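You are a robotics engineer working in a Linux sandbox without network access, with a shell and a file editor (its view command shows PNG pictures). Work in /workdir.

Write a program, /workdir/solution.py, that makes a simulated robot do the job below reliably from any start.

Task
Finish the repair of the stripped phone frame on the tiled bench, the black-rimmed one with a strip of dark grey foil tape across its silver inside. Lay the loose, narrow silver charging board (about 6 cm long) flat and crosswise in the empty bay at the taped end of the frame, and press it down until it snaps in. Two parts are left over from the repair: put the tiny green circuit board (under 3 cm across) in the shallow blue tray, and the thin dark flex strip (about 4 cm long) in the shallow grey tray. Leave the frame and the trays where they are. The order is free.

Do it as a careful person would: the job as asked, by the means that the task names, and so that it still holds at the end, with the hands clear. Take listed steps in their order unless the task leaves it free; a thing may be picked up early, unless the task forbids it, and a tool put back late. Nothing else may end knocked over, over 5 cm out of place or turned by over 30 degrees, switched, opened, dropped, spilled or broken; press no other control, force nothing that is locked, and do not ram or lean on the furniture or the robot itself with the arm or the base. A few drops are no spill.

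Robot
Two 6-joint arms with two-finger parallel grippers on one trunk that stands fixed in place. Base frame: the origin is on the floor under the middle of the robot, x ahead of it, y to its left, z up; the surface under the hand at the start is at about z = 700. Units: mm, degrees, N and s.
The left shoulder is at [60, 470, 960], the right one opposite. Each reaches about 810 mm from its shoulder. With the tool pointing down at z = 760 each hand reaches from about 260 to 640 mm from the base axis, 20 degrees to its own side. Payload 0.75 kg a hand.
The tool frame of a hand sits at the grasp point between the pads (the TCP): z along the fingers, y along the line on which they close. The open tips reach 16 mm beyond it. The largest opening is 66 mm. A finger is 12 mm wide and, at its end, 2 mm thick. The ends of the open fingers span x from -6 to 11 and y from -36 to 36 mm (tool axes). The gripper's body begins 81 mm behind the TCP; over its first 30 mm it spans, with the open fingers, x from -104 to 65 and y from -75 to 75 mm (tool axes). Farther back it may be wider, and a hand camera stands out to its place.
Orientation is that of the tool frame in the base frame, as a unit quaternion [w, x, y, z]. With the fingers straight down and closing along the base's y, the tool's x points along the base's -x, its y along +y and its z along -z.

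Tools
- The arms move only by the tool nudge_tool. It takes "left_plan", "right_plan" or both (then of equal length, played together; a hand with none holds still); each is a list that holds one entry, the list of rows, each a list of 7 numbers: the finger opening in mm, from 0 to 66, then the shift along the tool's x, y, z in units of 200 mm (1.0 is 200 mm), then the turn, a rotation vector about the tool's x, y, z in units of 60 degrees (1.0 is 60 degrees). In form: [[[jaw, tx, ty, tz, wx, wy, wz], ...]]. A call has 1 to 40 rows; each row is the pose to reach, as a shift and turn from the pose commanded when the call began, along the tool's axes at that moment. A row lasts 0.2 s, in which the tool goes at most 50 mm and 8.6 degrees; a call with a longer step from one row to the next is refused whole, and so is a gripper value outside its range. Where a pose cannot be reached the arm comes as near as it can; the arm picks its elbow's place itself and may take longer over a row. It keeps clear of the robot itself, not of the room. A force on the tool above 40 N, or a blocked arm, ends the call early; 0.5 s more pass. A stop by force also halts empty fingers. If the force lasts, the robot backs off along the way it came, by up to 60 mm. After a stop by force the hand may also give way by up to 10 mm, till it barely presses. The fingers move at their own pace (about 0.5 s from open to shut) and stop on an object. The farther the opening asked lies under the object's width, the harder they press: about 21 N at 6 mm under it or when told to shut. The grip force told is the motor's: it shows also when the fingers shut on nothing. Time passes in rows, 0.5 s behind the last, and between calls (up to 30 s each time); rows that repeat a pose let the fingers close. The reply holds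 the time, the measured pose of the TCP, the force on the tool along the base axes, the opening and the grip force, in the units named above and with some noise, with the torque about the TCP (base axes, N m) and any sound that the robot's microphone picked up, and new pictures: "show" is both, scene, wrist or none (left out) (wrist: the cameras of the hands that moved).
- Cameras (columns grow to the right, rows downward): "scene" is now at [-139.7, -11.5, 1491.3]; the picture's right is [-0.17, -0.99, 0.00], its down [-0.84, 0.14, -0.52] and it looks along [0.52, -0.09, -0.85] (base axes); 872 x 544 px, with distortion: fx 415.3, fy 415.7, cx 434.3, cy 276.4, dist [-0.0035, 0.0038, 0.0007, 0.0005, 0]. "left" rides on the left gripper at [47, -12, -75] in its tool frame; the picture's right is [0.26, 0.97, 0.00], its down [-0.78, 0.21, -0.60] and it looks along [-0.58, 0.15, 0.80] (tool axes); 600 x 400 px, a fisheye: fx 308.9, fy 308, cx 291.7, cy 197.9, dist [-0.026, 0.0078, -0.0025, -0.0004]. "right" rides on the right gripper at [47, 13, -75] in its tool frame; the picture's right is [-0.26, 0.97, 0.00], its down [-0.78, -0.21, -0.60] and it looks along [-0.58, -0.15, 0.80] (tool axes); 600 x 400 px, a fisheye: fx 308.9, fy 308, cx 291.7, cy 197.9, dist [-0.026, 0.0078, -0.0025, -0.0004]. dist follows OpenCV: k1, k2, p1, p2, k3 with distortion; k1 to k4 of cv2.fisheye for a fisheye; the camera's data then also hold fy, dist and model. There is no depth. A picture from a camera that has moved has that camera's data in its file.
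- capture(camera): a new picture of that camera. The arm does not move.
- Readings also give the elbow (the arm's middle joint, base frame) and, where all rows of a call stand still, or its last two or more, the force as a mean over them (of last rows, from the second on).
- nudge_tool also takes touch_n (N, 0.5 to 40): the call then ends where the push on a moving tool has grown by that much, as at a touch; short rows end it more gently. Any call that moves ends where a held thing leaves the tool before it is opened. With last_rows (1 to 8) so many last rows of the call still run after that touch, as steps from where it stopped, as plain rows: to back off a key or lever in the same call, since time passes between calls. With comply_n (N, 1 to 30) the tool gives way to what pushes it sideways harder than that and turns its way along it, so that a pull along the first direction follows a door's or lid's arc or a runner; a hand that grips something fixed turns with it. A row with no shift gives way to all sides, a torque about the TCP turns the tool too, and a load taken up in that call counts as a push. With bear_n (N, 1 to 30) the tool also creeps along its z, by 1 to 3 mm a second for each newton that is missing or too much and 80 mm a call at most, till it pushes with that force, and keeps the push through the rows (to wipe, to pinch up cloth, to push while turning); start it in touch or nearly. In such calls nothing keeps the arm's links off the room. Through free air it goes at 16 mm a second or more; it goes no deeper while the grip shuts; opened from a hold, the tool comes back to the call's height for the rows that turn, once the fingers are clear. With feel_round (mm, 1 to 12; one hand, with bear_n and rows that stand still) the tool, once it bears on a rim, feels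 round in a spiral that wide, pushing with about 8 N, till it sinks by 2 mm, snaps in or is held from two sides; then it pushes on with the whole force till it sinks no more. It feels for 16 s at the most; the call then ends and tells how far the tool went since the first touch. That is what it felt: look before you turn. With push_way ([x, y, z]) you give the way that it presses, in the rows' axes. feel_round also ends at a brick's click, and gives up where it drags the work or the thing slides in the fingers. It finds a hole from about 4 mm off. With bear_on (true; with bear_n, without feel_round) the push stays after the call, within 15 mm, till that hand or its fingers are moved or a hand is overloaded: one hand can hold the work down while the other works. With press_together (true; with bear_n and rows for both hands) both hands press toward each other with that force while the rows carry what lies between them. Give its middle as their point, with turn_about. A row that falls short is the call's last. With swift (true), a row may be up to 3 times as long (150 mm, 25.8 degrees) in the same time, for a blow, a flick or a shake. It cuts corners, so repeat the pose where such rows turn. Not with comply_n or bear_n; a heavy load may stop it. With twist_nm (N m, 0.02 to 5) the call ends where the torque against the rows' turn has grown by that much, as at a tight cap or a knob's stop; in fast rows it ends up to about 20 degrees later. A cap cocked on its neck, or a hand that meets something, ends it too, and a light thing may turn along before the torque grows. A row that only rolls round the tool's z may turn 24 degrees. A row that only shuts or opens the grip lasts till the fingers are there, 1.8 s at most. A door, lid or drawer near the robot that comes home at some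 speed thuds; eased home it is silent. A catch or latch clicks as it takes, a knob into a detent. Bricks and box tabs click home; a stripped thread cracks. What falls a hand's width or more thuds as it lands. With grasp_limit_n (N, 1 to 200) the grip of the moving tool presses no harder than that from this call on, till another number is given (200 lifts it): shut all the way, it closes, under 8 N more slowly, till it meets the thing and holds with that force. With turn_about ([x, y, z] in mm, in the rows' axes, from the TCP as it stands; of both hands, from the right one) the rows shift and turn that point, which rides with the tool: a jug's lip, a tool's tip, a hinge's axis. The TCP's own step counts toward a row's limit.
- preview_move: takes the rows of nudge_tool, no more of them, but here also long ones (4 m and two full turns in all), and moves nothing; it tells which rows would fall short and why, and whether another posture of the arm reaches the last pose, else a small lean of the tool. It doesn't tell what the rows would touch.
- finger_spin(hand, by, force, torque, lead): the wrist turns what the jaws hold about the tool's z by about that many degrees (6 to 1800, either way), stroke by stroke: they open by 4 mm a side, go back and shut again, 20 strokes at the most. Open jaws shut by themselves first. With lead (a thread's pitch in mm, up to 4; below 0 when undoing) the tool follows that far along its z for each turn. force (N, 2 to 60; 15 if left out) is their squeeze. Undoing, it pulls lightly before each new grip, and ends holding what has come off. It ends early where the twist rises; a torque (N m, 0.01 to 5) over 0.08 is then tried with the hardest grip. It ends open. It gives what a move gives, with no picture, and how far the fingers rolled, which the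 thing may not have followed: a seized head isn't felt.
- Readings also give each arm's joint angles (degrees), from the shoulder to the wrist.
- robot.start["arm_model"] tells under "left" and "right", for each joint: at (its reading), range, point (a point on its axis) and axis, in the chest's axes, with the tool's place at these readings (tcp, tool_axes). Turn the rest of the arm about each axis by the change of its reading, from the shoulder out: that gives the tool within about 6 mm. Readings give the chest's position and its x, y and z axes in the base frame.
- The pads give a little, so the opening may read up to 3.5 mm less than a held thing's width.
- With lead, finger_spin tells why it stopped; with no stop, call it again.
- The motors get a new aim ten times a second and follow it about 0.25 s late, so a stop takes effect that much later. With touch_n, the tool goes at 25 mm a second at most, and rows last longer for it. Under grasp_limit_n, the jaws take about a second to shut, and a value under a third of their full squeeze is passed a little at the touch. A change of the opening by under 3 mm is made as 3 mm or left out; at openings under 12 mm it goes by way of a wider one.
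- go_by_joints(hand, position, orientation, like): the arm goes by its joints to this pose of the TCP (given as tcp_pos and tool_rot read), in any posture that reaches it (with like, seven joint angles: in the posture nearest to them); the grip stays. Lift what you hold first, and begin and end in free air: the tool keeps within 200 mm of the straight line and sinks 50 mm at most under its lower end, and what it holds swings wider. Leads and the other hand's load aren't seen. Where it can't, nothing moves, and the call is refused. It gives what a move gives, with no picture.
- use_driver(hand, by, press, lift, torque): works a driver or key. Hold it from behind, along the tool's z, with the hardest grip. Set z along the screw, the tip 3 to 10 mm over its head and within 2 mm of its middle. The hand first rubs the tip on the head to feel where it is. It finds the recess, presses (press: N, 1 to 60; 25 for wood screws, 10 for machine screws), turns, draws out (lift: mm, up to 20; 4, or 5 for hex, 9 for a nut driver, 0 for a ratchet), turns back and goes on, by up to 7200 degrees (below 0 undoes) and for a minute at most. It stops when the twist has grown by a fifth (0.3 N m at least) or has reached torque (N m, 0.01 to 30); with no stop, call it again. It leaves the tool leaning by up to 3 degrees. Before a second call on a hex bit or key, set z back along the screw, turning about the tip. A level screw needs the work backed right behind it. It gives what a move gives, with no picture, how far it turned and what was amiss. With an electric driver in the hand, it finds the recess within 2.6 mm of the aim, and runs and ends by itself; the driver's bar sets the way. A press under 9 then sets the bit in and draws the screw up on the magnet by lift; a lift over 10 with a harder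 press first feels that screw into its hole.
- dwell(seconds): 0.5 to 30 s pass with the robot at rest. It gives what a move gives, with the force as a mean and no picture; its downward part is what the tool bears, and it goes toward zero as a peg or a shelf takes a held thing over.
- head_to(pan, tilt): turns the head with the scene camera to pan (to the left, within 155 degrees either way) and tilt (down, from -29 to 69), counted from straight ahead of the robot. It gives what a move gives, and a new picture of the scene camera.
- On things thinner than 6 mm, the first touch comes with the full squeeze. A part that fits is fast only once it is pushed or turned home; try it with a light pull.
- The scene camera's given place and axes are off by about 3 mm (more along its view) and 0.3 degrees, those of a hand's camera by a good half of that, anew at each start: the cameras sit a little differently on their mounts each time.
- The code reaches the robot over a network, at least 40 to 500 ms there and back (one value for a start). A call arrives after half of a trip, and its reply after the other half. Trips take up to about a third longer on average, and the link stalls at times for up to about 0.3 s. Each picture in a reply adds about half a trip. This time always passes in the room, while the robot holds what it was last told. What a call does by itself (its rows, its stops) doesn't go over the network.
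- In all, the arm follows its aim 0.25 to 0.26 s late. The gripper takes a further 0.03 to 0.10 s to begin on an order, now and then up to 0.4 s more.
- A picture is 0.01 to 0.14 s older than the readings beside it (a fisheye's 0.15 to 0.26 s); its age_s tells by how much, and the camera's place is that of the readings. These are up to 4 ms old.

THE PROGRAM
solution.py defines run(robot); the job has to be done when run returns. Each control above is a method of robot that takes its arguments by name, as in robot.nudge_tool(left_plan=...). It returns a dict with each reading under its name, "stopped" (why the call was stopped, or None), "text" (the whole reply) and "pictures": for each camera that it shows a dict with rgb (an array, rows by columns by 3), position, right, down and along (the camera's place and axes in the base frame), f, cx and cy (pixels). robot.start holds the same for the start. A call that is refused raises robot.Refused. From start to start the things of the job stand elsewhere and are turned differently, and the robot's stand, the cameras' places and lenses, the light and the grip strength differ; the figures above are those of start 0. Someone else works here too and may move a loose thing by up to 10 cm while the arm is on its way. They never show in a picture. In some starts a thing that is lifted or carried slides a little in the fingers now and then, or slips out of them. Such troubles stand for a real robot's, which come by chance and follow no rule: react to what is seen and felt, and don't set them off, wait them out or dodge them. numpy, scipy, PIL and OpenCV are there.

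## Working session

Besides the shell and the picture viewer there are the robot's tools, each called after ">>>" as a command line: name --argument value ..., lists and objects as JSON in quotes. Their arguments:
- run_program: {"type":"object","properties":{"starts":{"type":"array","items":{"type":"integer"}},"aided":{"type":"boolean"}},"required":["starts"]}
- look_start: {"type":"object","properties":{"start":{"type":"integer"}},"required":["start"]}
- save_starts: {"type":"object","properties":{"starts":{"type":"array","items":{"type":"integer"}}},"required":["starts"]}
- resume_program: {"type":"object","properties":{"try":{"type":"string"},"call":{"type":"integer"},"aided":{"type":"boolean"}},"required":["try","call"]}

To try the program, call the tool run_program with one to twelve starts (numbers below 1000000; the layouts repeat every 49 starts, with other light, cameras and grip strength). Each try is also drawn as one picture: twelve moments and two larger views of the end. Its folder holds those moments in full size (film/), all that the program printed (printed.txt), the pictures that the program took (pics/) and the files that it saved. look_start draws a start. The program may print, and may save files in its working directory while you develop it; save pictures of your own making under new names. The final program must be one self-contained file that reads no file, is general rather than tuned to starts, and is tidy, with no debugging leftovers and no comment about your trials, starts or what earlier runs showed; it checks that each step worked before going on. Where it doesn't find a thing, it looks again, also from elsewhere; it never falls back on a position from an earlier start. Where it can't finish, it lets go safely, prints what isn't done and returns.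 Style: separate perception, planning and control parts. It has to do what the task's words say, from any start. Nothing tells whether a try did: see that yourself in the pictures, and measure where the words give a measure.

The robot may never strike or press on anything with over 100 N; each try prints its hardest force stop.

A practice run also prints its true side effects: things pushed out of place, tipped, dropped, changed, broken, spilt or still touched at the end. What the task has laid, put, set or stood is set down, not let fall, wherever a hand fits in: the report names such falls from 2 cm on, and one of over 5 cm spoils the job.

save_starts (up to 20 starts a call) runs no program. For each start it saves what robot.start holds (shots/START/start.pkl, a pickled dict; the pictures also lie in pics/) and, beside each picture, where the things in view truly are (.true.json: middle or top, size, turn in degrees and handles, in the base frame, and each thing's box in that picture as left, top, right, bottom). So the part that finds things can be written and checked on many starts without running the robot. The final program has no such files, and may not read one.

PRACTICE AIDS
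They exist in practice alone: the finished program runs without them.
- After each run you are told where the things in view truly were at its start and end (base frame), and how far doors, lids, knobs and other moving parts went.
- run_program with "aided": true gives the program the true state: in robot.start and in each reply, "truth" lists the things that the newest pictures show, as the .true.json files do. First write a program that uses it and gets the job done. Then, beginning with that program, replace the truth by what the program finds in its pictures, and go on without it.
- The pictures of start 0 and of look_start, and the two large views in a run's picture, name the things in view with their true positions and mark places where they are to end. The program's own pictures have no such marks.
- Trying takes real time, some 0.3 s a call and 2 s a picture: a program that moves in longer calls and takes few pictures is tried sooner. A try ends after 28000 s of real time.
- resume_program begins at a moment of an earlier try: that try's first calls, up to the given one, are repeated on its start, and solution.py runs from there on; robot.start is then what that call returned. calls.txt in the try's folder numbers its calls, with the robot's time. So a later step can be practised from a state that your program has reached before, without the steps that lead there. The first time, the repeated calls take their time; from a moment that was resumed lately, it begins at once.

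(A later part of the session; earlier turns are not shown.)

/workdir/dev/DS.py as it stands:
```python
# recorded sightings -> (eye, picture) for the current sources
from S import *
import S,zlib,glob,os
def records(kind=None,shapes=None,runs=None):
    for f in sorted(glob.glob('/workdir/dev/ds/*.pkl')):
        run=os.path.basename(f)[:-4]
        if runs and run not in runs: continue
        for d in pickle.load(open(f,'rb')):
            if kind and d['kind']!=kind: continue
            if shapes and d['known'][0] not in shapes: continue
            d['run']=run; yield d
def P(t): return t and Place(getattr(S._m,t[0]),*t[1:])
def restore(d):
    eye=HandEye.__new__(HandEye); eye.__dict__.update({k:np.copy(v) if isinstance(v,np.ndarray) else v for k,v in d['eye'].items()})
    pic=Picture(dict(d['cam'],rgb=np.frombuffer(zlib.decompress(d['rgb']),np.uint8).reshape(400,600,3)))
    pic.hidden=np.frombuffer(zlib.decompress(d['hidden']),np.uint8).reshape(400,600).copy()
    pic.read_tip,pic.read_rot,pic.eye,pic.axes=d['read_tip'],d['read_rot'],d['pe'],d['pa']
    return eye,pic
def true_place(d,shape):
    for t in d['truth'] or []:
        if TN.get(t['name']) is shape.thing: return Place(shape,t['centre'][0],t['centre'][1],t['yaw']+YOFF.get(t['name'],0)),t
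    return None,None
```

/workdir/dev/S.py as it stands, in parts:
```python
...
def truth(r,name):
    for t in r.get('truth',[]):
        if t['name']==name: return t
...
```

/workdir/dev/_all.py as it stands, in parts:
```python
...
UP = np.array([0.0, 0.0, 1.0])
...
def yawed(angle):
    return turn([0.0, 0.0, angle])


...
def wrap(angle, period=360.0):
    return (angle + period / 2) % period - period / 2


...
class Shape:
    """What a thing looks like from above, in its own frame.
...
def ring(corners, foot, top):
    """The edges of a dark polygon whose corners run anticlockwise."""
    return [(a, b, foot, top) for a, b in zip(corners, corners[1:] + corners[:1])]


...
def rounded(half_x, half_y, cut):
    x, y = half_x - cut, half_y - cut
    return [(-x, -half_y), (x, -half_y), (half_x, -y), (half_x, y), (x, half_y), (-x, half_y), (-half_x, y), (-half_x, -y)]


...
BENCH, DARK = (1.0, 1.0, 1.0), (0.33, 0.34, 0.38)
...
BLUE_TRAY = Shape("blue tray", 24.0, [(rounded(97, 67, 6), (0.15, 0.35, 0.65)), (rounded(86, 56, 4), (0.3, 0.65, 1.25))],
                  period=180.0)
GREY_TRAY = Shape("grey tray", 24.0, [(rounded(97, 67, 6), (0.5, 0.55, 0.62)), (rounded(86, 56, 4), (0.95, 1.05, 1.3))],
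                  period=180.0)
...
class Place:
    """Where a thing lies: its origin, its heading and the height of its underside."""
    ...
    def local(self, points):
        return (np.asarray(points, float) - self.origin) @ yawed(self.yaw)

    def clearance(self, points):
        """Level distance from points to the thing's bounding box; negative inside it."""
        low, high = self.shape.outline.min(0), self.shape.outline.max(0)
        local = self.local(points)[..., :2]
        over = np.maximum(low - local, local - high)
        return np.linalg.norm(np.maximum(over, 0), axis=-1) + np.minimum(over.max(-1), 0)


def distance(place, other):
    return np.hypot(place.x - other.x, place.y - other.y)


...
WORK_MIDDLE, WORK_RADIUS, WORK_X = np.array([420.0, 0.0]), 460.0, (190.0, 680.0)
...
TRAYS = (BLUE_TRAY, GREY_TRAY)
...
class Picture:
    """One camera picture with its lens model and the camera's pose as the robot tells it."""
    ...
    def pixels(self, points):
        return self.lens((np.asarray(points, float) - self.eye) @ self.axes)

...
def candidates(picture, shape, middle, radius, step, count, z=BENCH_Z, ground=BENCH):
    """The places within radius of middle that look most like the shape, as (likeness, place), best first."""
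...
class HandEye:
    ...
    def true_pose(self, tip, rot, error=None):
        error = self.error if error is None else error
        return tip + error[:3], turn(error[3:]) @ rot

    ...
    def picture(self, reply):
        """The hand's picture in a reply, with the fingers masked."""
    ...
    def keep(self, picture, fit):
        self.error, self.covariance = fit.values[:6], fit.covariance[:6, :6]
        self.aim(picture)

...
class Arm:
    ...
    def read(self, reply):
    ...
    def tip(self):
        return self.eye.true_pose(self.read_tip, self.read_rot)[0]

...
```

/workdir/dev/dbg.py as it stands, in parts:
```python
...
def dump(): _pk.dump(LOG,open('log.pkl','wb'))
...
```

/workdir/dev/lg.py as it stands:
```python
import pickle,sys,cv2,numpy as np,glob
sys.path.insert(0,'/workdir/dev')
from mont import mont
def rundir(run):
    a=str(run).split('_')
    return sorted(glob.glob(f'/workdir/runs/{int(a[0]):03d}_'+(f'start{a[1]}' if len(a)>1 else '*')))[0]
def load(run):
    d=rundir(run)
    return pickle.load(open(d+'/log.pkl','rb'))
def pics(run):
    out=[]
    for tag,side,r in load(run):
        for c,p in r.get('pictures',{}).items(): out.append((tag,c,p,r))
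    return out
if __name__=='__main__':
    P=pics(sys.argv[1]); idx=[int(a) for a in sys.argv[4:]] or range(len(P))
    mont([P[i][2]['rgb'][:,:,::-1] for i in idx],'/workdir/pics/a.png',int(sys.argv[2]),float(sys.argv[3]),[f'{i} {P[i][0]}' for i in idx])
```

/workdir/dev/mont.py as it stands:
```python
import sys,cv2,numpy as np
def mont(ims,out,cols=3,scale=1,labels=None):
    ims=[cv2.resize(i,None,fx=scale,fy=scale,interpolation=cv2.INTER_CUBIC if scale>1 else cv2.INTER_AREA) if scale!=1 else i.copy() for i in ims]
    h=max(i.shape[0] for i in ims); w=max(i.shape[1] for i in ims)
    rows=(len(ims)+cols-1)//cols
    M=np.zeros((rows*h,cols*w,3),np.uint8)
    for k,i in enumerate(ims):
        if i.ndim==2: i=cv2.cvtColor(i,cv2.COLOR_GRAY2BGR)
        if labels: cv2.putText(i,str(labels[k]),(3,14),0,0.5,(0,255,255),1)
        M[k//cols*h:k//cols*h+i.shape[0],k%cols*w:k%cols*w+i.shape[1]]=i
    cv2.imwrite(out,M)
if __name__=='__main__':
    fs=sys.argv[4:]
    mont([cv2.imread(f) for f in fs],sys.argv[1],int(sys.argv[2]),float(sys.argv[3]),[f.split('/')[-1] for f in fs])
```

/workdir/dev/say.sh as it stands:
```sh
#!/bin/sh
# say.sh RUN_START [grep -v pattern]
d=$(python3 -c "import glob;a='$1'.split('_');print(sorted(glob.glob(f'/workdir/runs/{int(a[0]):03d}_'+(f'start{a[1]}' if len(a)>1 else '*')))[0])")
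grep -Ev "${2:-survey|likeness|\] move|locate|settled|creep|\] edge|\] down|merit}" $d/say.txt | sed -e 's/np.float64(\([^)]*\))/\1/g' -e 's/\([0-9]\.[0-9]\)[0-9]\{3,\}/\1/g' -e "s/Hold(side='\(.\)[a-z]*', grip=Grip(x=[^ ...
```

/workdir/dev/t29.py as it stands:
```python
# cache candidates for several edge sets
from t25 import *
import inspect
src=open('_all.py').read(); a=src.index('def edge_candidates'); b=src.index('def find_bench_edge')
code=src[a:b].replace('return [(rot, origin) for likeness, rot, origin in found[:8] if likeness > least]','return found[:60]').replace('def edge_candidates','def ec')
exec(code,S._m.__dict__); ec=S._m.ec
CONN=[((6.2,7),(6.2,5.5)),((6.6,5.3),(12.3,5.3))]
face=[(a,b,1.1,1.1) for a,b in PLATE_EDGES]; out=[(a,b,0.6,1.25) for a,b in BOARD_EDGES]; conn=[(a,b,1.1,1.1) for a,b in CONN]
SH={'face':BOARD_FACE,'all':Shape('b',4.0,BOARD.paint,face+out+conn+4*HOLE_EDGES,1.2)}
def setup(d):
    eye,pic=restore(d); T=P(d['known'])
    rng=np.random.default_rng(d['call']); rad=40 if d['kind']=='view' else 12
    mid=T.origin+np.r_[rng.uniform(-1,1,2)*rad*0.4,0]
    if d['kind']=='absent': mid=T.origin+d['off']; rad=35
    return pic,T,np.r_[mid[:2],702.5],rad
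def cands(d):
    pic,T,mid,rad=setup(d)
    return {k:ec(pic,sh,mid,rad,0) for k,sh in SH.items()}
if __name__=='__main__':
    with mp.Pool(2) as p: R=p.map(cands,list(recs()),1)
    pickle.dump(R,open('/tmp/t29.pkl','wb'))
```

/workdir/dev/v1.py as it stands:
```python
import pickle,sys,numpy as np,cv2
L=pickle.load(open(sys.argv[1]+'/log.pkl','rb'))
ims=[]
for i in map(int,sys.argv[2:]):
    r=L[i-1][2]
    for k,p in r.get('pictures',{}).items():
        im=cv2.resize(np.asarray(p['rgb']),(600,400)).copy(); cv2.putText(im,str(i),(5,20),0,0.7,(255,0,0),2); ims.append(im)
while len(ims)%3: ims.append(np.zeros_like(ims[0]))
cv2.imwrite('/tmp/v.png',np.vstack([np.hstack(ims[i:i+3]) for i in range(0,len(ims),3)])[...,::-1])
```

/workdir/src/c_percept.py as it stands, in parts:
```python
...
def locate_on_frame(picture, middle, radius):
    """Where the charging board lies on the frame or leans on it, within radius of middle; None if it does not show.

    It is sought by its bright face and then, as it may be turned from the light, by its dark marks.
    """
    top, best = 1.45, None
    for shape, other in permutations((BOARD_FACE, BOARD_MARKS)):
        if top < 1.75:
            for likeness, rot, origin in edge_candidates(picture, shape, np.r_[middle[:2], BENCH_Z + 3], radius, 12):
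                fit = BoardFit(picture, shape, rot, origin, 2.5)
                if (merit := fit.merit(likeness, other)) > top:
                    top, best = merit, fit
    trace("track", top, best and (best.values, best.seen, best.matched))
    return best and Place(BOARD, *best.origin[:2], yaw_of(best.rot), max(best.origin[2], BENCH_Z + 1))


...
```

```bash
cd /workdir/dev; cat t42.py; cat t38.py
```

```text
from t37 import *
from t29 import setup
def both(pic,T,mid,rad):
    res={}
    for k,sh,ot in (('face',BOARD_FACE,BOARD_MARKS),('marks',BOARD_MARKS,BOARD_FACE)):
        out=[]
        for like,rot,origin in edge_candidates(pic,sh,np.r_[mid[:2],703.],rad,12):
            last.clear(); f=BoardFit(pic,sh,rot,origin,2.5); f.merit(like,ot); out.append((last[-1][1:],f.rot,f.origin))
        res[k]=label(pic,T,out)
    return res
def a(d):
    pic,T,mid,rad=setup(d)
    return (d['run'],d['call'],d['kind'],pic.eye[2]-700,true_place(d,BOARD)[1]['tilt']),both(pic,T,mid,rad)
def b(d):
    eye,pic=restore(d); known=P(d['known'])
    T,t=true_place(d,BOARD); fr=true_place(d,FRAME)[0]
    if not T or not fr or distance(bay_place(fr),T)>10: return
    f=eye.locate(pic,known,25,lambda p:abs(wrap(p.yaw-known.yaw))<60)
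    if not f: return
    T=Place(BOARD,*f.point(*fr.local(T.origin)[:2])[:2],T.yaw-fr.yaw+f.yaw,t['centre'][2]-2.3)
    return (d['run'],d['call'],'bay',pic.eye[2]-700,t['tilt']),both(pic,T,bay_place(f).origin,25)
if __name__=='__main__':
    with mp.Pool(2) as p:
        R=p.map(a,list(recs()),1)
        R+=[r for r in p.map(b,[d for d in records('locate',['FRAME']) if d['radius']==25],1) if r]
    pickle.dump(R,open('/tmp/t42.pkl','wb'))
import pickle,numpy as np
np.set_printoptions(precision=2,suppress=True,linewidth=200)
R=pickle.load(open('/tmp/t37.pkl','rb')); k='face'
right=lambda A:(np.minimum(A[:,7],A[:,8])<4.2)&(A[:,9]<8)
R=[r for r in R if not(r[0][2]=='absent' and ((r[1][k][:,8]<40).any()))]
for w in [(1,1,0),(1,1,1),(1,1,.5),(1,.5,.5),(1,1,.7),(2,1,1),(1,0,1)]:
    sc=lambda A:(A[:,:3]@w)*np.minimum(1,0.55+0.6*A[:,3])
    best=[(r[0][2],sc(r[1][k]).max(),right(r[1][k])[sc(r[1][k]).argmax()]) for r in R]
    ab=np.array([b[1] for b in best if b[0]=='absent']); th=np.percentile(ab,98); print(w,'absent',np.percentile(ab,[50,90,98,100]),end=' ')
    for kinds in (('view','near'),('bay',)):
        g=np.array([b[1] for b in best if b[0] in kinds and b[2]]); x=np.array([b[1] for b in best if b[0] in kinds and not b[2]])
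        print('| right',len(g),(g>th).sum(),np.percentile(g,[1,5,25]),'wrong',len(x),(x>th).sum(),end=' ')
    print()
w=(1,1,1)
for r in R:
    A=r[1][k]; s=sc(A); i=s.argmax()
    if r[0][2]=='bay' and (s[i]<1.5 or not right(A)[i]): print(r[0][:3],round(r[0][3]),r[0][4],s[i].round(2),A[i,[0,1,2,3,7,8,9]],right(A).any())
```

```bash
cd /workdir/dev; cat > t47.py <<'E'
import pickle,numpy as np,collections
np.set_printoptions(precision=2,suppress=True,linewidth=200)
R=pickle.load(open('/tmp/t42.pkl','rb'))
right=lambda A:(np.minimum(A[:,7],A[:,8])<4.2)&(A[:,9]<8)
R=[r for r in R if not(r[0][2]=='absent' and ((r[1]['face'][:,8]<40).any()))]
sc=lambda A:(A[:,:3].sum(1))*np.minimum(1,0.55+0.6*A[:,3])
def decide(r,acc,skip):
    A=r[1]['face']
    if sc(A).max()<skip: A=np.vstack([A,r[1]['marks']])
    s=sc(A); i=s.argmax()
    return ('none' if s[i]<=acc else 'right' if right(A)[i] else 'flip' if A[i,9]>150 and min(A[i,7:9])<8 else 'near' if A[i,9]<10 and min(A[i,7:9])<12 else 'WRONG'),s[i]
for acc in (1.4,1.45,1.5,1.55,1.6):
  for skip in (0,1.75,9):
    c=collections.Counter((r[0][2],decide(r,acc,skip)[0]) for r in R)
    print(acc,skip,' '.join(f"{k}:"+'/'.join(str(c[k,o]) for o in ('right','near','flip','WRONG','none')) for k in ('view','near','bay','absent')))
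for r in R:
    o,s=decide(r,1.45,1.75)
    if o not in('right','none') or (o=='none' and r[0][2]!='absent'): print(r[0][:3],round(r[0][3]),r[0][4],o,round(s,2))
E
python3 t47.py
```

```text
1.4 0 view:206/3/0/0/8 near:74/0/0/0/3 bay:83/0/0/0/2 absent:0/0/0/11/97
1.4 1.75 view:208/3/0/0/6 near:74/0/0/0/3 bay:83/0/0/0/2 absent:0/0/0/13/95
1.4 9 view:208/3/0/0/6 near:74/0/0/0/3 bay:83/0/0/0/2 absent:0/0/0/13/95
1.45 0 view:203/3/0/0/11 near:73/0/0/0/4 bay:83/0/0/0/2 absent:0/0/0/8/100
1.45 1.75 view:206/3/0/0/8 near:73/0/0/0/4 bay:83/0/0/0/2 absent:0/0/0/8/100
1.45 9 view:206/3/0/0/8 near:73/0/0/0/4 bay:83/0/0/0/2 absent:0/0/0/8/100
1.5 0 view:203/3/0/0/11 near:70/0/0/0/7 bay:83/0/0/0/2 absent:0/0/0/3/105
1.5 1.75 view:206/3/0/0/8 near:70/0/0/0/7 bay:83/0/0/0/2 absent:0/0/0/3/105
1.5 9 view:206/3/0/0/8 near:70/0/0/0/7 bay:83/0/0/0/2 absent:0/0/0/3/105
1.55 0 view:200/3/0/0/14 near:69/0/0/0/8 bay:81/0/0/0/4 absent:0/0/0/3/105
1.55 1.75 view:203/3/0/0/11 near:69/0/0/0/8 bay:81/0/0/0/4 absent:0/0/0/3/105
1.55 9 view:203/3/0/0/11 near:69/0/0/0/8 bay:81/0/0/0/4 absent:0/0/0/3/105
1.6 0 view:192/2/0/0/23 near:69/0/0/0/8 bay:79/0/0/0/6 absent:0/0/0/0/108
1.6 1.75 view:195/2/0/0/20 near:69/0/0/0/8 bay:79/0/0/0/6 absent:0/0/0/0/108
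1.6 9 view:195/2/0/0/20 near:69/0/0/0/8 bay:79/0/0/0/6 absent:0/0/0/0/108
('44_12', 45, 'view') 136 11 none 1.37
('44_12', 114, 'absent') 139 16 WRONG 1.48
('44_12', 120, 'near') 102 16 none 1.29
('44_12', 161, 'view') 99 22 none 1.43
('44_12', 165, 'view') 180 22 none 1.45
('44_28', 32, 'absent') 135 22 WRONG 1.59
('44_28', 192, 'absent') 135 8 WRONG 1.45
('44_28', 194, 'absent') 181 8 WRONG 1.45
('44_9', 136, 'view') 139 4 none 1.34
('47_14', 82, 'view') 137 8 none 1.29
('47_14', 136, 'absent') 126 0 WRONG 1.55
('47_14', 184, 'absent') 117 180 WRONG 1.47
('47_20', 182, 'view') 97 15 near 1.7
('47_20', 184, 'absent') 135 15 WRONG 1.58
('47_20', 189, 'near') 113 15 none 1.41
('47_20', 204, 'near') 76 15 none 1.12
('47_20', 214, 'view') 88 4 near 1.87
('47_24', 58, 'absent') 135 2 WRONG 1.46
('47_5', 29, 'view') 97 6 none 1.25
('47_5', 69, 'near') 83 12 none 1.25
('47_5', 196, 'view') 87 13 none 1.36
('47_5', 202, 'view') 183 13 near 1.59
('47_9', 135, 'view') 138 19 none 1.16
('37_11', 93, 'bay') 122 3 none 1.34
('37_13', 84, 'bay') 122 0 none 1.29
```

```bash
cd /workdir; sed -i 's/top, best = 1.45, None/top, best = 1.5, None/' src/c_percept.py; f(){ echo "== $1"; dev/say.sh $1 "$4" | awk -F'[][]' -v a=$2 -v b=$3 '$2>=a && $2<=b'; }; X='survey|settled|creep|\] edge|merit|move|likeness|locate|lower'; f 49_36 27 122 "$X"
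```

```text
== 49_36
[27] TROUBLE Trouble('the left arm was stopped: stopped in row 6 (left hand): the held thing left the tool; the commanded pose is now the measured one')
[33] saw phone frame(386.9,-25.5,244.2) err(1.9,-6.5,2)
[33] track 1.88 (array([ 0.49, -0.08, -1.67, -5.05, -1.71, -0.83]), 1.0, 0.7)
[35] saw phone frame(385.7,-26.5,244.2) err(0.7,-7.5,2)
[35] track 1.85 (array([-0.43, -0.6 , -0.6 , 0.43, -1.55, -0.62]), 1.0, 0.6)
[35] found charging board(414.1,30.6,-25.8) ['err(-0.9,-7.4,2)', 'err(44.1,-49.4,-26)']
[35] inspect [0.85 1.3 1.26] -0.03
[37] saw phone frame(384.3,-27.7,243.9) err(-0.7,-8.7,2)
[48] on end l g0.0 w0.0, flip=0.0, lean=5) -22.5 26.0 0.74 1.95 [ 6.82 -8.7 6.45] T -2.0 2.0 z[701.0, 709.0] yaw2.0 tilt3 [('near', -0.0)]
[49] press 10.0 [ 4.79 -5.8 10.91] 704.39 T -2.0 2.0 z[701.0, 709.0] yaw2.0 tilt3 [('near', -0.0)]
[50] press 17.0 [ 7.37 -9.78 21.91] 704.19 T -2.0 2.0 z[701.0, 709.0] yaw2.0 tilt3 [('near', -0.0)]
[51] press 20.27 [-0.9 0.15 24.28] 704.19 T -2.0 2.0 z[701.0, 709.0] yaw2.0 tilt3 [('near', -0.0)]
[52] pressed end 2.15 [-1.09 1.69] [-4.4 7.7 2.9] T -2.0 2.0 z[702.0, 709.0] yaw2.0 tilt3 [('near', -0.0)]
[54] saw phone frame(385.9,-28.6,243.8) err(-0.1,-8.6,2)
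[54] track 1.63 (array([-0.95, 0.52, 0.72, -3.67, 3.72, 1.07]), 1.0, 0.7)
[54] saw charging board(413.9,30.3,-24.2) err(-4.1,-5.7,2)
[54] inspect [-0.69 2.69 2.32] 1.98
[56] saw phone frame(383.6,-31.5,243.9) err(-2.4,-11.5,2)
[65] on end l g0.0 w0.0, flip=0.0, lean=15) 22.5 26.0 0.86 2.95 [ 4.46 -5.96 4.27] T -2.0 4.2 z[701.0, 709.0] yaw2.0 tilt3 [('near', -0.0)]
[66] press 10.0 [ 0.94 -2.44 11.04] 705.91 T -1.6 3.3 z[701.0, 709.0] yaw2.0 tilt3 [('near', -0.0)]
[67] press 17.0 [ 3.76 -4.92 20.28] 705.61 T -1.6 3.3 z[701.0, 709.0] yaw2.0 tilt3 [('near', -0.0)]
[68] press 21.58 [ 7.71 -10.91 27.79] 705.41 T -1.6 3.3 z[701.0, 709.0] yaw2.0 tilt3 [('near', -0.0)]
[69] pressed end 2.85 [-1.44 1.26] [-4.1 6. 1.8] T -1.6 3.3 z[701.0, 709.0] yaw2.0 tilt3 [('near', -0.0)]
[71] saw phone frame(383.3,-31.4,243.9) err(-2.7,-11.4,2)
[71] track 1.82 (array([-1.12, -0.24, 0.99, -0.98, 6.61, 1.8 ]), 0.9, 0.7)
[71] saw charging board(414.2,25.6,-24.3) err(-4.8,-9.4,2)
[71] inspect [2.79 2.3 2.3 ] 1.83
[71] TROUBLE Trouble('the charging board does not lie in the bay')
[74] saw phone frame(388.4,-26.7,244.4) err(2.4,-6.7,2)
[74] track 1.89 (array([-0.41, 0.3 , 0.59, 1.59, 4.14, -1.58]), 1.0, 0.8)
[76] saw phone frame(387.3,-27.8,244.5) err(1.3,-7.8,3)
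[76] track 1.81 (array([ 0.25, -0.07, -0.44, -5.29, -3.45, 1.06]), 1.0, 0.6)
[76] found charging board(418.1,29.5,-23.6) ['err(-0.9,-5.5,2)', 'err(48.1,-50.5,-24)']
[76] inspect [3.22 2.51 1.06] 1.86
[76] PLAN 5.55 False l g90.0 w8.2, flip=0.0, lean=-15) charging board(414.1,28.6,334.5)
[78] saw phone frame(385.9,-27.5,244.5) err(-0.1,-7.5,3)
[78] track 2.21 (array([ 0.07, -0.05, 0.18, 4.26, -2.6 , 0.31]), 1.0, 0.7)
[78] saw charging board(416.6,30.0,-23.8) err(-2.4,-5.0,2)
[80] saw phone frame(385.8,-27.9,244.5) err(-0.2,-7.9,2)
[80] track 2.27 (array([-0.13, 0.02, 0.19, -6.31, -2.77, 0.79]), 1.0, 0.8)
[80] saw charging board(416.5,29.5,-23.7) err(-2.5,-5.5,2)
[82] saw phone frame(385.6,-27.8,244.4) err(-0.4,-7.8,2)
[82] track 2.24 (array([-0.18, -0.1 , 0.52, 4. , -3.21, 0.23]), 0.7, 0.8)
[82] saw charging board(416.3,29.5,-23.9) err(-2.7,-5.5,2)
[89] saw phone frame(385.5,-28.1,244.4) err(-0.5,-8.1,2)
[89] track 2.07 (array([ 0.08, -0.26, 0.23, 2.69, -11.79, -1.55]), 0.7, 0.8)
[89] saw charging board(416.3,29.2,-23.8) err(-2.7,-5.8,2)
[90] down [0.17 0.22 0.64] [-0.05 -0.12 -0.2 ] [-9.03 9.01 3.25]
[91] pinch 705.93
[93] pinch 705.75
[95] grip 7.6 19.4 T(419.0,35.0,706.0,y-26,t4)
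[96] grip 7.6 18.6 T(419.0,35.0,719.0,y-26,t4)
[97] roll 1.7 0.82 0.81
[99] grip 7.6 18.6 T(417.0,34.0,728.0,y-28,t3)
[99] roll 1.99 0.82 0.79
[99] saw phone frame(385.9,-27.6,244.4) err(-0.1,-7.6,2)
[99] over bay [ 1.61 0.01 24.32] -0.04 T 0.3 2.0 z[724.0, 731.0] yaw0.0 tilt3 []
[101] grip 7.6 19.0 T(416.0,35.0,717.0,y-28,t2)
[101] roll 2.57 0.82 0.84
[101] saw phone frame(385.5,-27.5,244.4) err(-0.5,-7.5,2)
[101] over bay [ 1.17 0.48 13.1 ] 0.06 T -0.1 0.7 z[713.0, 720.0] yaw0.0 tilt2 []
[111] grip 7.6 18.9 T(415.0,36.0,708.0,y-28,t1)
[111] roll 3.14 0.82 0.84
[111] saw phone frame(385.5,-27.7,244.4) err(-0.5,-7.7,2)
[111] over bay [-0.87 0.45 4.66] -0.2 T -0.6 -0.7 z[706.0, 711.0] yaw0.0 tilt1 [('far ', -0.0)]
[119] press 10.0 [ 6.54 -6.19 8.13] 704.66 T 0.3 0.9 z[701.0, 710.0] yaw-1.0 tilt5 [('far ', -0.0)]
[120] SOUND ['heard: snap']
[120] press 17.0 [-5.62 4.19 17.66] 702.84 T -0.1 -0.5 z[701.0, 707.0] yaw-1.0 tilt3 [('far ', 0.7)]
[121] pressed [ 0.97 -1.59 1.35 0.46 -0.57 -0.36] [ 2.3 -1.4 1.3] T 0.8 -0.0 z[702.0, 707.0] yaw-1.0 tilt3 [('far ', 0.7)]
```

```bash
cd /workdir; f(){ echo "== $1"; dev/say.sh $1 "$4" | awk -F'[][]' -v a=$2 -v b=$3 '$2>=a && $2<=b'; }; X='survey|settled|creep|\] edge|merit|likeness|locate|lower'; f 49_38 182 200 "$X";  f 49_35 195 212 "$X"
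```

```text
== 49_38
[182] grip 22.1 13.1 T(247.0,79.0,701.0,y-176,t0)
[183] move left [231.9 78.39 705.58] miss [ 0. 0.64 -0.2 ]
[184] move left [263.76 78.43 708.19] miss [ 0.04 1.02 -1.5 ]
[184] grip 22.1 12.5 T(279.0,80.0,709.0,y-177,t0)
[185] move left [263.8 79.45 735. ] miss [ 0.87 0.38 -0.54]
[186] STOPPED stopped in row 28 (left hand): the held thing left the tool; the commanded pose is now the measured one
[187] TROUBLE Trouble('the left arm was stopped: stopped in row 28 (left hand): the held thing left the tool; the commanded pose is now the measured one')
[191] move left [503.11 108.93 760.63] miss [0.2 0. 1.5]
[192] move left [472.18 134.4 790. ] miss [ 1.7 -0.08 1.06]
[194] move left [475.99 149.8 745. ] miss [-0.46 -0.19 1.94]
[195] found green board(492.9,135.9,351.5) ['err(-0.1,0.9,1)', 'err(101.9,63.9,-91)']
[196] move left [475.63 149.61 870. ] miss [ 1.33 -0.21 1.37]
[197] move left [ 380. 260. 1040.] miss [-1.94 -0.04 1.61]
== 49_35
[197] move left [231.16 172.97 698.4 ] miss [0.18 0.11 0.27]
[199] BITE [ 0.28 -0.09 -0. -0.07 -0.14 0.06] [ 1.9 -1.9 -1.7] T(246.0,179.0,701.0,y-179,t0)
[200] grip 22.0 19.1 T(246.0,179.0,701.0,y-179,t0)
[201] move left [230.88 173.17 705.2 ] miss [-0.93 1.03 -1.09]
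[202] move left [262.76 172.97 708.1 ] miss [-1.09 0.6 0.5 ]
[202] grip 22.0 18.8 T(277.0,180.0,711.0,y-179,t0)
[203] move left [261.49 173.74 735. ] miss [-0.1 1.15 -0.84]
[204] move left [447.68 266.38 735. ] miss [-0.91 -0.08 1. ]
[205] move left [447.68 266.38 717.1 ] miss [ 0.22 -0.73 1.39]
[205] grip 22.0 18.1 T(462.0,270.0,721.0,y-180,t0)
[206] set down [ 1.11 -0.53 -1.35] [-4.24 2.06 6.95] T(463.0,270.0,705.0,y-180,t0)
[207] move left [448.79 265.85 703.75] miss [-0.23 0.1 -1.59]
[209] move left [448.69 266.05 732.45] miss [ 0.23 0.31 -0.91]
[210] saw green board(460.7,265.1,179.7) err(-2.3,-4.9,-0)
[211] move left [449.16 266.48 870. ] miss [-0.37 0.93 0.28]
[212] move left [ 380. 260. 1040.] miss [ 0.41 -0.46 0.5 ]
```

```bash
cd /workdir/dev; cat > t48.py <<'E'
# when do the trays and the frame move?
import glob,pickle,sys,numpy as np,re
lim=float(sys.argv[2])
for d in sorted(glob.glob(f'/workdir/runs/{sys.argv[1]}_start*')):
    try: L=pickle.load(open(d+'/log.pkl','rb')); say=open(d+'/say.txt').read().split('\n')
    except: continue
    last={}
    for i,(n,kw,r) in enumerate(L):
        for t in r.get('truth',[]):
            if t['name'] in('blue board tray','grey scrap tray','stripped phone frame'):
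                c=np.array(t['centre'][:2],float)
                if t['name'] in last and np.linalg.norm(c-last[t['name']][0])>=lim:
                    j=last[t['name']][1]
                    what=[l for l in say if l.startswith(f'[{i+1}]')]
                    print(d[14:],t['name'][:8],f'{j+1}->{i+1}',c-last[t['name']][0],(what[0] if what else '')[:90])
                last[t['name']]=(c,i)
E
python3 t48.py '04[89]' 2.5
```

```text
048_start24 stripped 74->75 [-3. -3.] 
048_start24 stripped 90->91 [2. 2.] [91] on end Hold(side='right', grip=Grip(x=-22.5, y=0.0, z=1.25, yaw=0.0, width=0.0, depth
048_start24 blue boa 214->215 [ 3. -2.] [215] set down [ 5.13 -2.53  4.88] [ 6.69 -3.75  7.57] T(538.0,168.0,706.0,y-61,t2)
048_start25 stripped 273->274 [-3.  1.] 
048_start25 grey scr 430->431 [3. 2.] [431] set down [ 0.71  0.94 -0.59] [ 6.61  3.09 10.94] T(483.0,-221.0,704.0,y6,t3)
049_start35 blue boa 149->150 [  1. -15.] [150] move left [338.27 166.74 714.  ] miss [ 0.18 -3.41  2.16]
049_start35 blue boa 150->151 [ 2. 22.] [151] likeness green board [(0.81, 341, 164, 153), (0.31, 331, 169, 65), (0.26, 346, 174, 
049_start38 grey scr 122->123 [3. 1.] [123] set down [ 1.34  0.39 -0.25] [-1.17 -0.34 10.53] T(482.0,-304.0,706.0,y-180,t1)
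049_start69 blue boa 272->273 [ 3. -2.] [273] set down [ 3.08 -1.04 -0.01] [ 9.68 -6.15  6.15] T(490.0,186.0,705.0,y178,t1)
049_start79 blue boa 205->206 [ 3. -1.] [206] set down [ 2.22 -1.23 -1.03] [-10.25   3.6    7.28] T(495.0,316.0,705.0,y179,t1)
```

```bash
cd /workdir; f(){ echo "== $1"; dev/say.sh $1 "$4" | awk -F'[][]' -v a=$2 -v b=$3 '$2>=a && $2<=b'; }; X='survey|settled|creep|\] edge|merit|likeness|locate|lower'; f 49_35 138 160 "$X"; cd dev; python3 - <<'E'
from S import *
L=load('49_35')
for i in range(146,156):
    n,kw,r=L[i]; t=truth(r,'blue board tray')
    print(i+1,n,r['left_tcp_pos'],np.round(r['left_joint angles']),r['left_force'],r['left_finger_gap'],t and (t['centre'],t['yaw'],t['tilt']))
E
python3 v1.py ../runs/049_start35 146 148 151
```

```text
== 49_35
[139] move left [318. 242. 770.] miss [1.31 1.21 0.07]
[140] move left [318. 242. 745.] miss [ 0.91 -0.66 -0.13]
[141] TROUBLE Lost('the green board is not where it was')
[142] move left [287.64 268.8 790. ] miss [-0.25 0.48 -0.42]
[144] move left [326.53 181.12 770. ] miss [0.3 0.07 0.35]
[145] move left [326.53 181.12 745. ] miss [ 0.59 -1.33 0.54]
[146] found green board(339.6,164.7,151.9) ['err(-4.4,-5.3,1)', 'err(31.6,-80.3,-0)']
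[147] move left [339.59 164.65 745. ] miss [-0.25 -0.12 0.87]
[148] saw green board(340.7,164.0,152.1) err(-3.3,-6.0,1)
[148] SHOVE l g0.0 w22.6, flip=180.0, lean=0.0) green board(341.3,163.7,180.0)
[149] move left [338.27 166.74 735. ] miss [ 0.15 0.23 -1.41]
[150] move left [338.27 166.74 714. ] miss [ 0.18 -3.41 2.16]
[151] saw green board(339.8,164.4,151.8) err(-4.2,-5.6,1)
[152] move left [337.31 167.15 706. ] miss [0.34 0.21 0.65]
[153] down [-0.08 0.77 -0.54] [0.16 0.06 0.19] [-1.24 2.34 6.52]
[157] move left [337.03 165.69 713.8 ] miss [-0.97 1.06 -1.19]
[157] shoved green board(341.3,163.7,180.0) err(-1.7,-8.3,-1)
[158] saw green board(339.5,164.5,182.0) err(-3.5,-7.5,1)
[158] SHOVE l g-182.0 w0.0, flip=0, lean=-12) green board(274.6,174.5,182.0)
[159] move left [336.05 166.93 722. ] miss [-0.7 0.54 -0.86]
[160] move left [338.16 164.61 722. ] miss [-0.46 -0.25 0.96]
147 nudge_tool [346.0, 165.5, 761.7] [42. 36.  0. 99. 12. 52. 34.] [2.5, -1.8, -0.7] 65.9 ([441.0, 266.0, 712.0], -2.0, 0)
148 nudge_tool [346.1, 165.5, 761.7] [42. 36.  0. 99. 12. 52. 34.] [0.7, -2.3, -0.7] 65.9 ([441.0, 266.0, 712.0], -2.0, 0)
149 nudge_tool [341.5, 166.2, 750.2] [ 46.  33.   0. 107.   2.  37.  17.] [4.8, -4.6, -2.9] 65.9 ([441.0, 266.0, 712.0], -2.0, 0)
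150 nudge_tool [341.4, 162.6, 732.8] [ 47.  36.   0. 107.   2.  35.  17.] [1.9, -3.9, -0.4] 65.8 ([442.0, 251.0, 751.0], -4.0, 44)
151 nudge_tool [342.1, 163.2, 732.9] [ 47.  36.   0. 107.   2.  35.  17.] [0.1, -1.2, -0.8] 65.9 ([444.0, 273.0, 714.0], -4.0, 2)
152 nudge_tool [340.6, 166.7, 724.0] [ 46.  36.   0. 108.   3.  33.  16.] [-0.5, 0.0, 0.0] 31.9 ([444.0, 274.0, 712.0], -4.0, 0)
153 nudge_tool [340.2, 167.2, 716.8] [ 46.  38.   0. 107.   3.  32.  16.] [0.3, 0.5, 6.4] 32.2 ([444.0, 274.0, 712.0], -4.0, 0)
154 nudge_tool [341.3, 167.2, 716.8] [ 46.  38.   0. 107.   3.  32.  16.] [6.4, -4.5, 5.9] 25.5 ([444.0, 274.0, 712.0], -4.0, 0)
155 nudge_tool [340.8, 168.1, 717.0] [ 46.  38.   0. 108.   2.  32.  57.] [-1.5, 2.9, 0.7] 25.1 ([444.0, 274.0, 712.0], -4.0, 0)
156 nudge_tool [340.4, 167.6, 717.0] [ 46.  38.   0. 107.   3.  32.  57.] [-2.2, 0.2, 1.5] 31.2 ([444.0, 274.0, 712.0], -4.0, 0)
```

View /tmp/v.png

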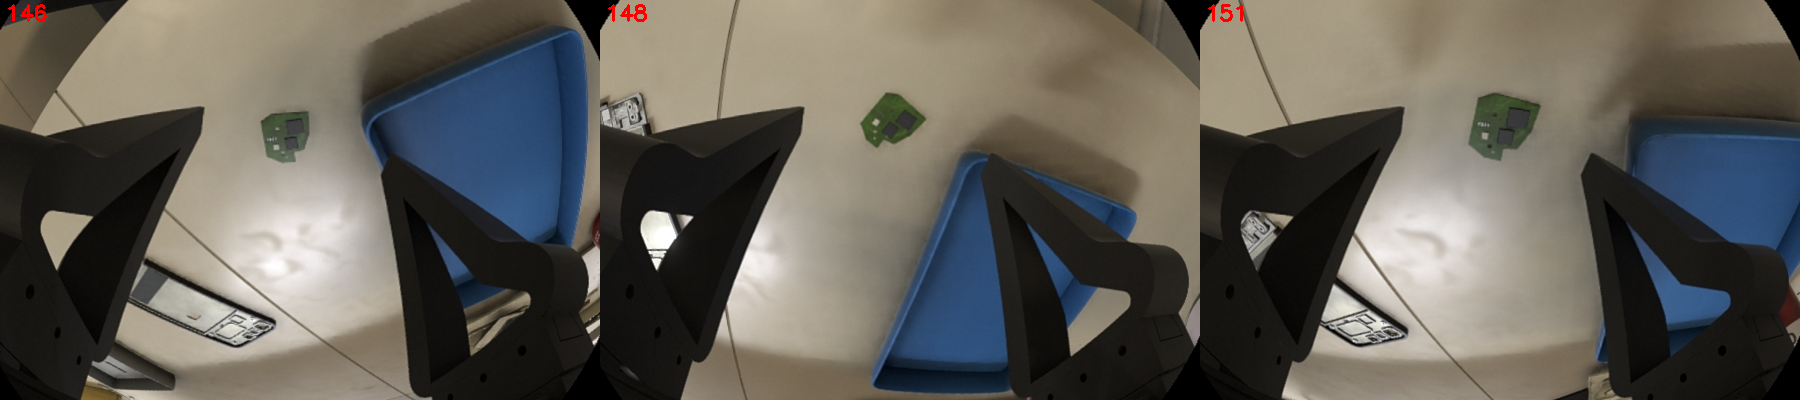

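```bash
cd /workdir; grep survey runs/049_start35/say.txt | cut -c1-120 | head -18; cd dev; cat > t49.py <<'E'
# tray estimates of the head camera against the truth
from S import *
import glob
rows=[]
for d in sorted(glob.glob('/workdir/runs/04[89]_start*')):
    L=pickle.load(open(d+'/log.pkl','rb'))
    for n,kw,r in L:
        if n!='head_to': continue
        pic=Picture(r['pictures']['scene']); out=[]
        for shape,name in ((BLUE_TRAY,'blue board tray'),(GREY_TRAY,'grey scrap tray')):
            like,p=candidates(pic,shape,WORK_MIDDLE,WORK_RADIUS,5.0,1)[0]; t=truth(r,name)
            if t: out.append(f"{like:.2f} ({p.x-t['centre'][0]:.0f},{p.y-t['centre'][1]:.0f},{wrap(p.yaw-t['yaw'],180):.0f})")
        print(d[14:],out,t and t.get('size'),flush=True); break
E
python3 t49.py
```

```text
[6] survey [(0.72, 460, 265), (0.43, 405, 270), (0.42, 515, 265)]
[6] survey [(0.61, 510, -270), (0.5, 455, 265), (0.39, 150, -385)]
[6] survey [(0.76, 441, 9), (0.6, 366, -15), (0.57, 870, 198)]
[6] survey [(0.8, 318, 242), (0.46, 318, 242), (0.42, 780, 188), (0.41, 668, 228), (0.41, 318, 242)]
[6] survey [(0.79, 374, -236), (0.77, 374, -26), (0.75, 376, -32), (0.75, 46, 456), (0.75, 378, -228)]
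[6] survey [(0.54, 384, 76), (0.41, 130, -460), (0.4, 108, -460), (0.39, 148, -460), (0.37, 764, 174)]
[80] survey [(0.72, 460, 265), (0.43, 405, 270), (0.42, 515, 265)]
[80] survey [(0.61, 510, -270), (0.51, 455, 265), (0.39, 150, -385)]
[80] survey [(0.73, 441, 6), (0.58, 366, -15), (0.57, 870, 198)]
[80] survey [(0.78, 318, 242), (0.46, 318, 242), (0.45, 830, 428), (0.42, 586, -190), (0.41, 780, 188)]
[80] survey [(0.79, 374, -236), (0.76, 378, -228), (0.75, 374, -28), (0.75, 376, -34), (0.75, 46, 456)]
[80] survey [(0.42, 130, -460), (0.4, 528, -6), (0.39, 114, -460), (0.38, 98, -460), (0.38, 148, -460)]
[137] survey [(0.72, 460, 265), (0.43, 405, 270), (0.42, 515, 265)]
[137] survey [(0.61, 510, -265), (0.5, 455, 265), (0.4, 150, -385)]
[137] survey [(0.73, 441, 6), (0.58, 366, -15), (0.58, 870, 198)]
[137] survey [(0.77, 318, 242), (0.47, 318, 242), (0.45, 830, 428), (0.43, 780, 188), (0.42, 586, -192)]
[137] survey [(0.76, 376, -34), (0.76, 374, -28), (0.74, 426, 40), (0.73, 142, -454), (0.73, 48, 454)]
[137] survey [(0.42, 130, -460), (0.4, 528, -6), (0.39, 102, -460), (0.39, 486, -180), (0.38, 762, 172)]
048_start24 ['0.74 (-1,5,0)', '0.56 (-5,4,-0)'] [190.0, 130.0, 24.0]
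048_start25 ['0.70 (-5,0,2)', '0.67 (-7,0,-1)'] [190.0, 130.0, 24.0]
048_start28 ['0.75 (8,5,2)', '0.67 (6,-2,-1)'] [190.0, 130.0, 24.0]
048_start30 ['0.74 (12,12,-0)', '0.61 (5,5,2)'] [190.0, 130.0, 24.0]
048_start31 ['0.73 (6,6,2)', '0.59 (1,5,-1)'] [190.0, 130.0, 24.0]
048_start32 ['0.71 (11,5,-0)', '0.65 (3,1,3)'] [190.0, 130.0, 24.0]
048_start33 ['0.73 (1,4,-0)', '0.61 (1,-1,-1)'] [190.0, 130.0, 24.0]
048_start34 ['0.76 (-1,3,1)', '0.64 (-6,2,2)'] [190.0, 130.0, 24.0]
049_start35 ['0.72 (19,-1,-2)', '0.61 (15,-11,-0)'] [190.0, 130.0, 24.0]
049_start36 ['0.79 (1,-2,-1)', '0.64 (-4,0,2)'] [190.0, 130.0, 24.0]
049_start37 ['0.70 (3,1,-2)', '0.62 (-1,1,-1)'] [190.0, 130.0, 24.0]
049_start38 ['0.69 (0,0,-2)', '0.63 (-2,-1,2)'] [190.0, 130.0, 24.0]
049_start69 ['0.78 (-2,2,1)', '0.66 (-6,0,1)'] [190.0, 130.0, 24.0]
049_start74 ['0.73 (-5,5,2)', '0.68 (-7,5,-1)'] [190.0, 130.0, 24.0]
049_start79 ['0.76 (7,7,-0)', '0.64 (5,0,2)'] [190.0, 130.0, 24.0]
049_start81 ['0.67 (11,10,-0)', '0.67 (8,6,3)'] [190.0, 130.0, 24.0]
```

```bash
cd /workdir/dev; cat > mktray.py <<'E'
# hand pictures near a tray, with the hand-eye state as replayed from the records
from DS import *
import collections
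out=[]
for d in records('locate'):
    eye,pic=restore(d); tip=eye.true_pose(pic.read_tip,pic.read_rot)[0]
    for shape in TRAYS:
        T,t=true_place(d,shape)
        if T and T.clearance(tip)<70: out.append((d['run'],d['call'],shape.name,round(T.clearance(tip)),round(tip[2]-700)))
print(len(out),collections.Counter(o[2] for o in out))
import random; random.seed(2)
pick=random.sample([o for o in out if o[2][0]=='g'],8)+random.sample([o for o in out if o[2][0]=='b'],4); ims=[]
for o in pick:
    for d in records('locate',None,[o[0]]):
        if d['call']==o[1]:
            ims.append(restore(d)[1].rgb[:,:,::-1].copy()); break
mont(ims,'/tmp/v.png',4,0.8,[str(o) for o in pick])
E
python3 mktray.py
```

```text
402 Counter({'blue tray': 267, 'grey tray': 135})
```

View /tmp/v.png

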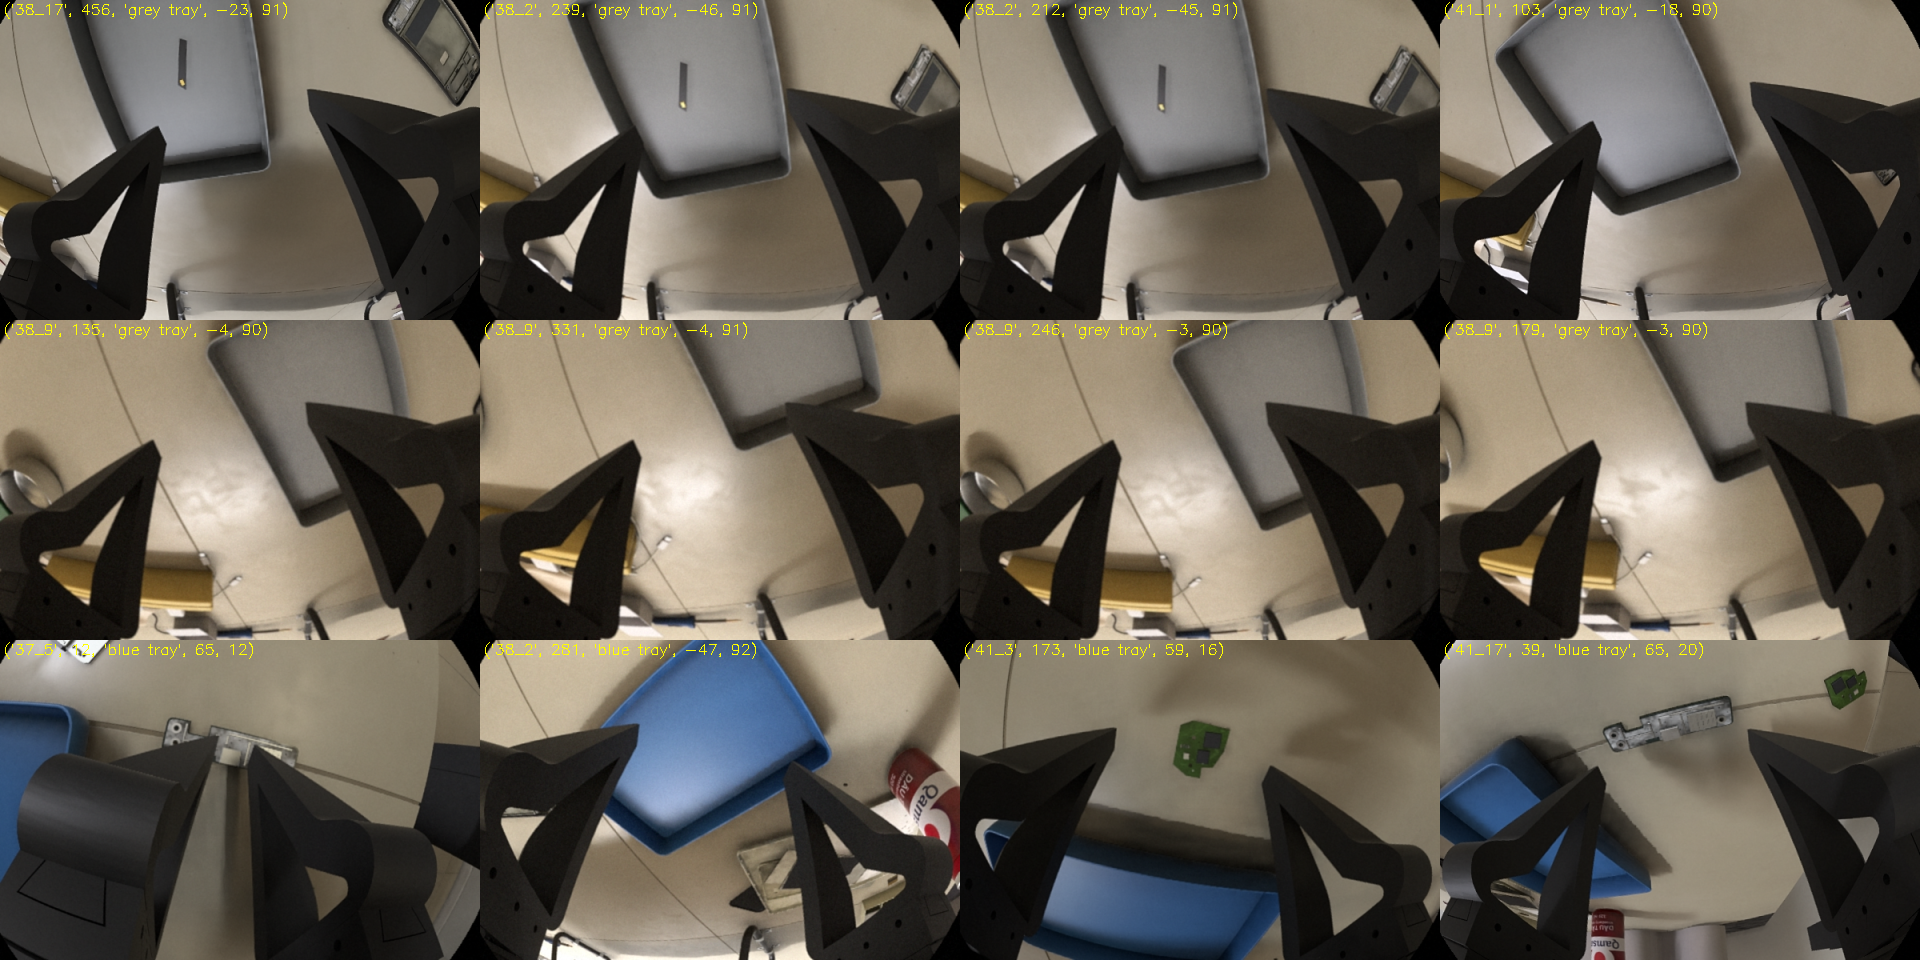

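```bash
cd /workdir/dev; cat > t50.py <<'E'
from DS import *
import time,random
RIM=Shape('rim',24.0,[(rounded(95,65,4),DARK)],ring(rounded(95,65,4),0.0,24.0),4.0)
def locate_tray(picture,known,inset=8.0,hx=0.0,ret=False):
    blue=cv2.GaussianBlur(np.log((picture.rgb[...,2]+10.0)/(picture.rgb[...,0]+10.0)),(0,0),1.0)
    blue[picture.hidden>0]=np.nan
    eye,outward=known.local(picture.eye),np.cross(np.c_[RIM.ways,np.zeros(len(RIM.ways))],UP)
    rim=np.c_[RIM.spots,RIM.top]+hx*outward; wall=inset*outward+24*UP
    points=rim-wall*(((eye-rim)*(24*outward-inset*UP)).sum(1)>0)[:,None]
    shifts=np.array(list(product(range(-24,25,2),range(-24,25,2),(0,))))
    options=[]
    for angle in (-4,-2,0,2,4):
        inner,outer=(map_coordinates(blue,picture.pixels(known.origin+shifts[:,None]+(points+out*outward)@yawed(known.yaw+angle).T).T[::-1],order=0,cval=np.nan) for out in (-2,2))
        scores=np.nansum(np.clip((inner-outer)/0.12,0,1)-0.3,0)-(shifts**2).sum(1)/150-(angle/3)**2
        options.append((scores.max(),Place(known.shape,*(known.origin+shifts[scores.argmax()])[:2],known.yaw+angle)))
    return max(options,key=lambda o:o[0])
def data():
    for d in records('locate'):
        if not d['got']: continue
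        got=P(d['got']); G,g=true_place(d,got.shape)
        if not G or distance(G,got)>14: continue
        eye,pic=restore(d); tip=eye.true_pose(pic.read_tip,pic.read_rot)[0]
        near=[(shape,T) for shape in TRAYS for T in [true_place(d,shape)[0]] if T and T.clearance(tip)<120]
        if not near: continue
        place,fit=eye.fit(pic,got,(6,4,3,2,1.5,1.5)); eye.keep(pic,fit)
        for shape,T in near:
            yield (d['run'],d['call'],shape.name[:4],round(T.clearance(tip)),round(tip[2]-700)),pic,tip,Place(shape,T.x+got.x-G.x,T.y+got.y-G.y,T.yaw)
if __name__=='__main__':
    D=[x for x in data()]; print(len(D)); random.seed(1); D=random.sample(D,min(len(D),260))
    pickle.dump([(k,dict(p.__dict__),t,(T.shape.name,T.x,T.y,T.yaw)) for k,p,t,T in D],open('/tmp/t50.pkl','wb'))
    t=time.time()
    for inset,hx in ((0,0),(4,0),(8,0),(12,0),(4,-2),(4,2),(8,2)):
        print(inset,hx,np.mean([locate_tray(p,T,inset,hx)[0] for k,p,tip,T in D[:80]]).round(2),round(time.time()-t))
E
timeout 570 python3 t50.py
```

```text
470
0 0 34.64 8
4 0 35.96 15
8 0 35.79 21
12 0 34.86 28
4 -2 36.07 35
4 2 33.15 42
8 2 34.17 49
```

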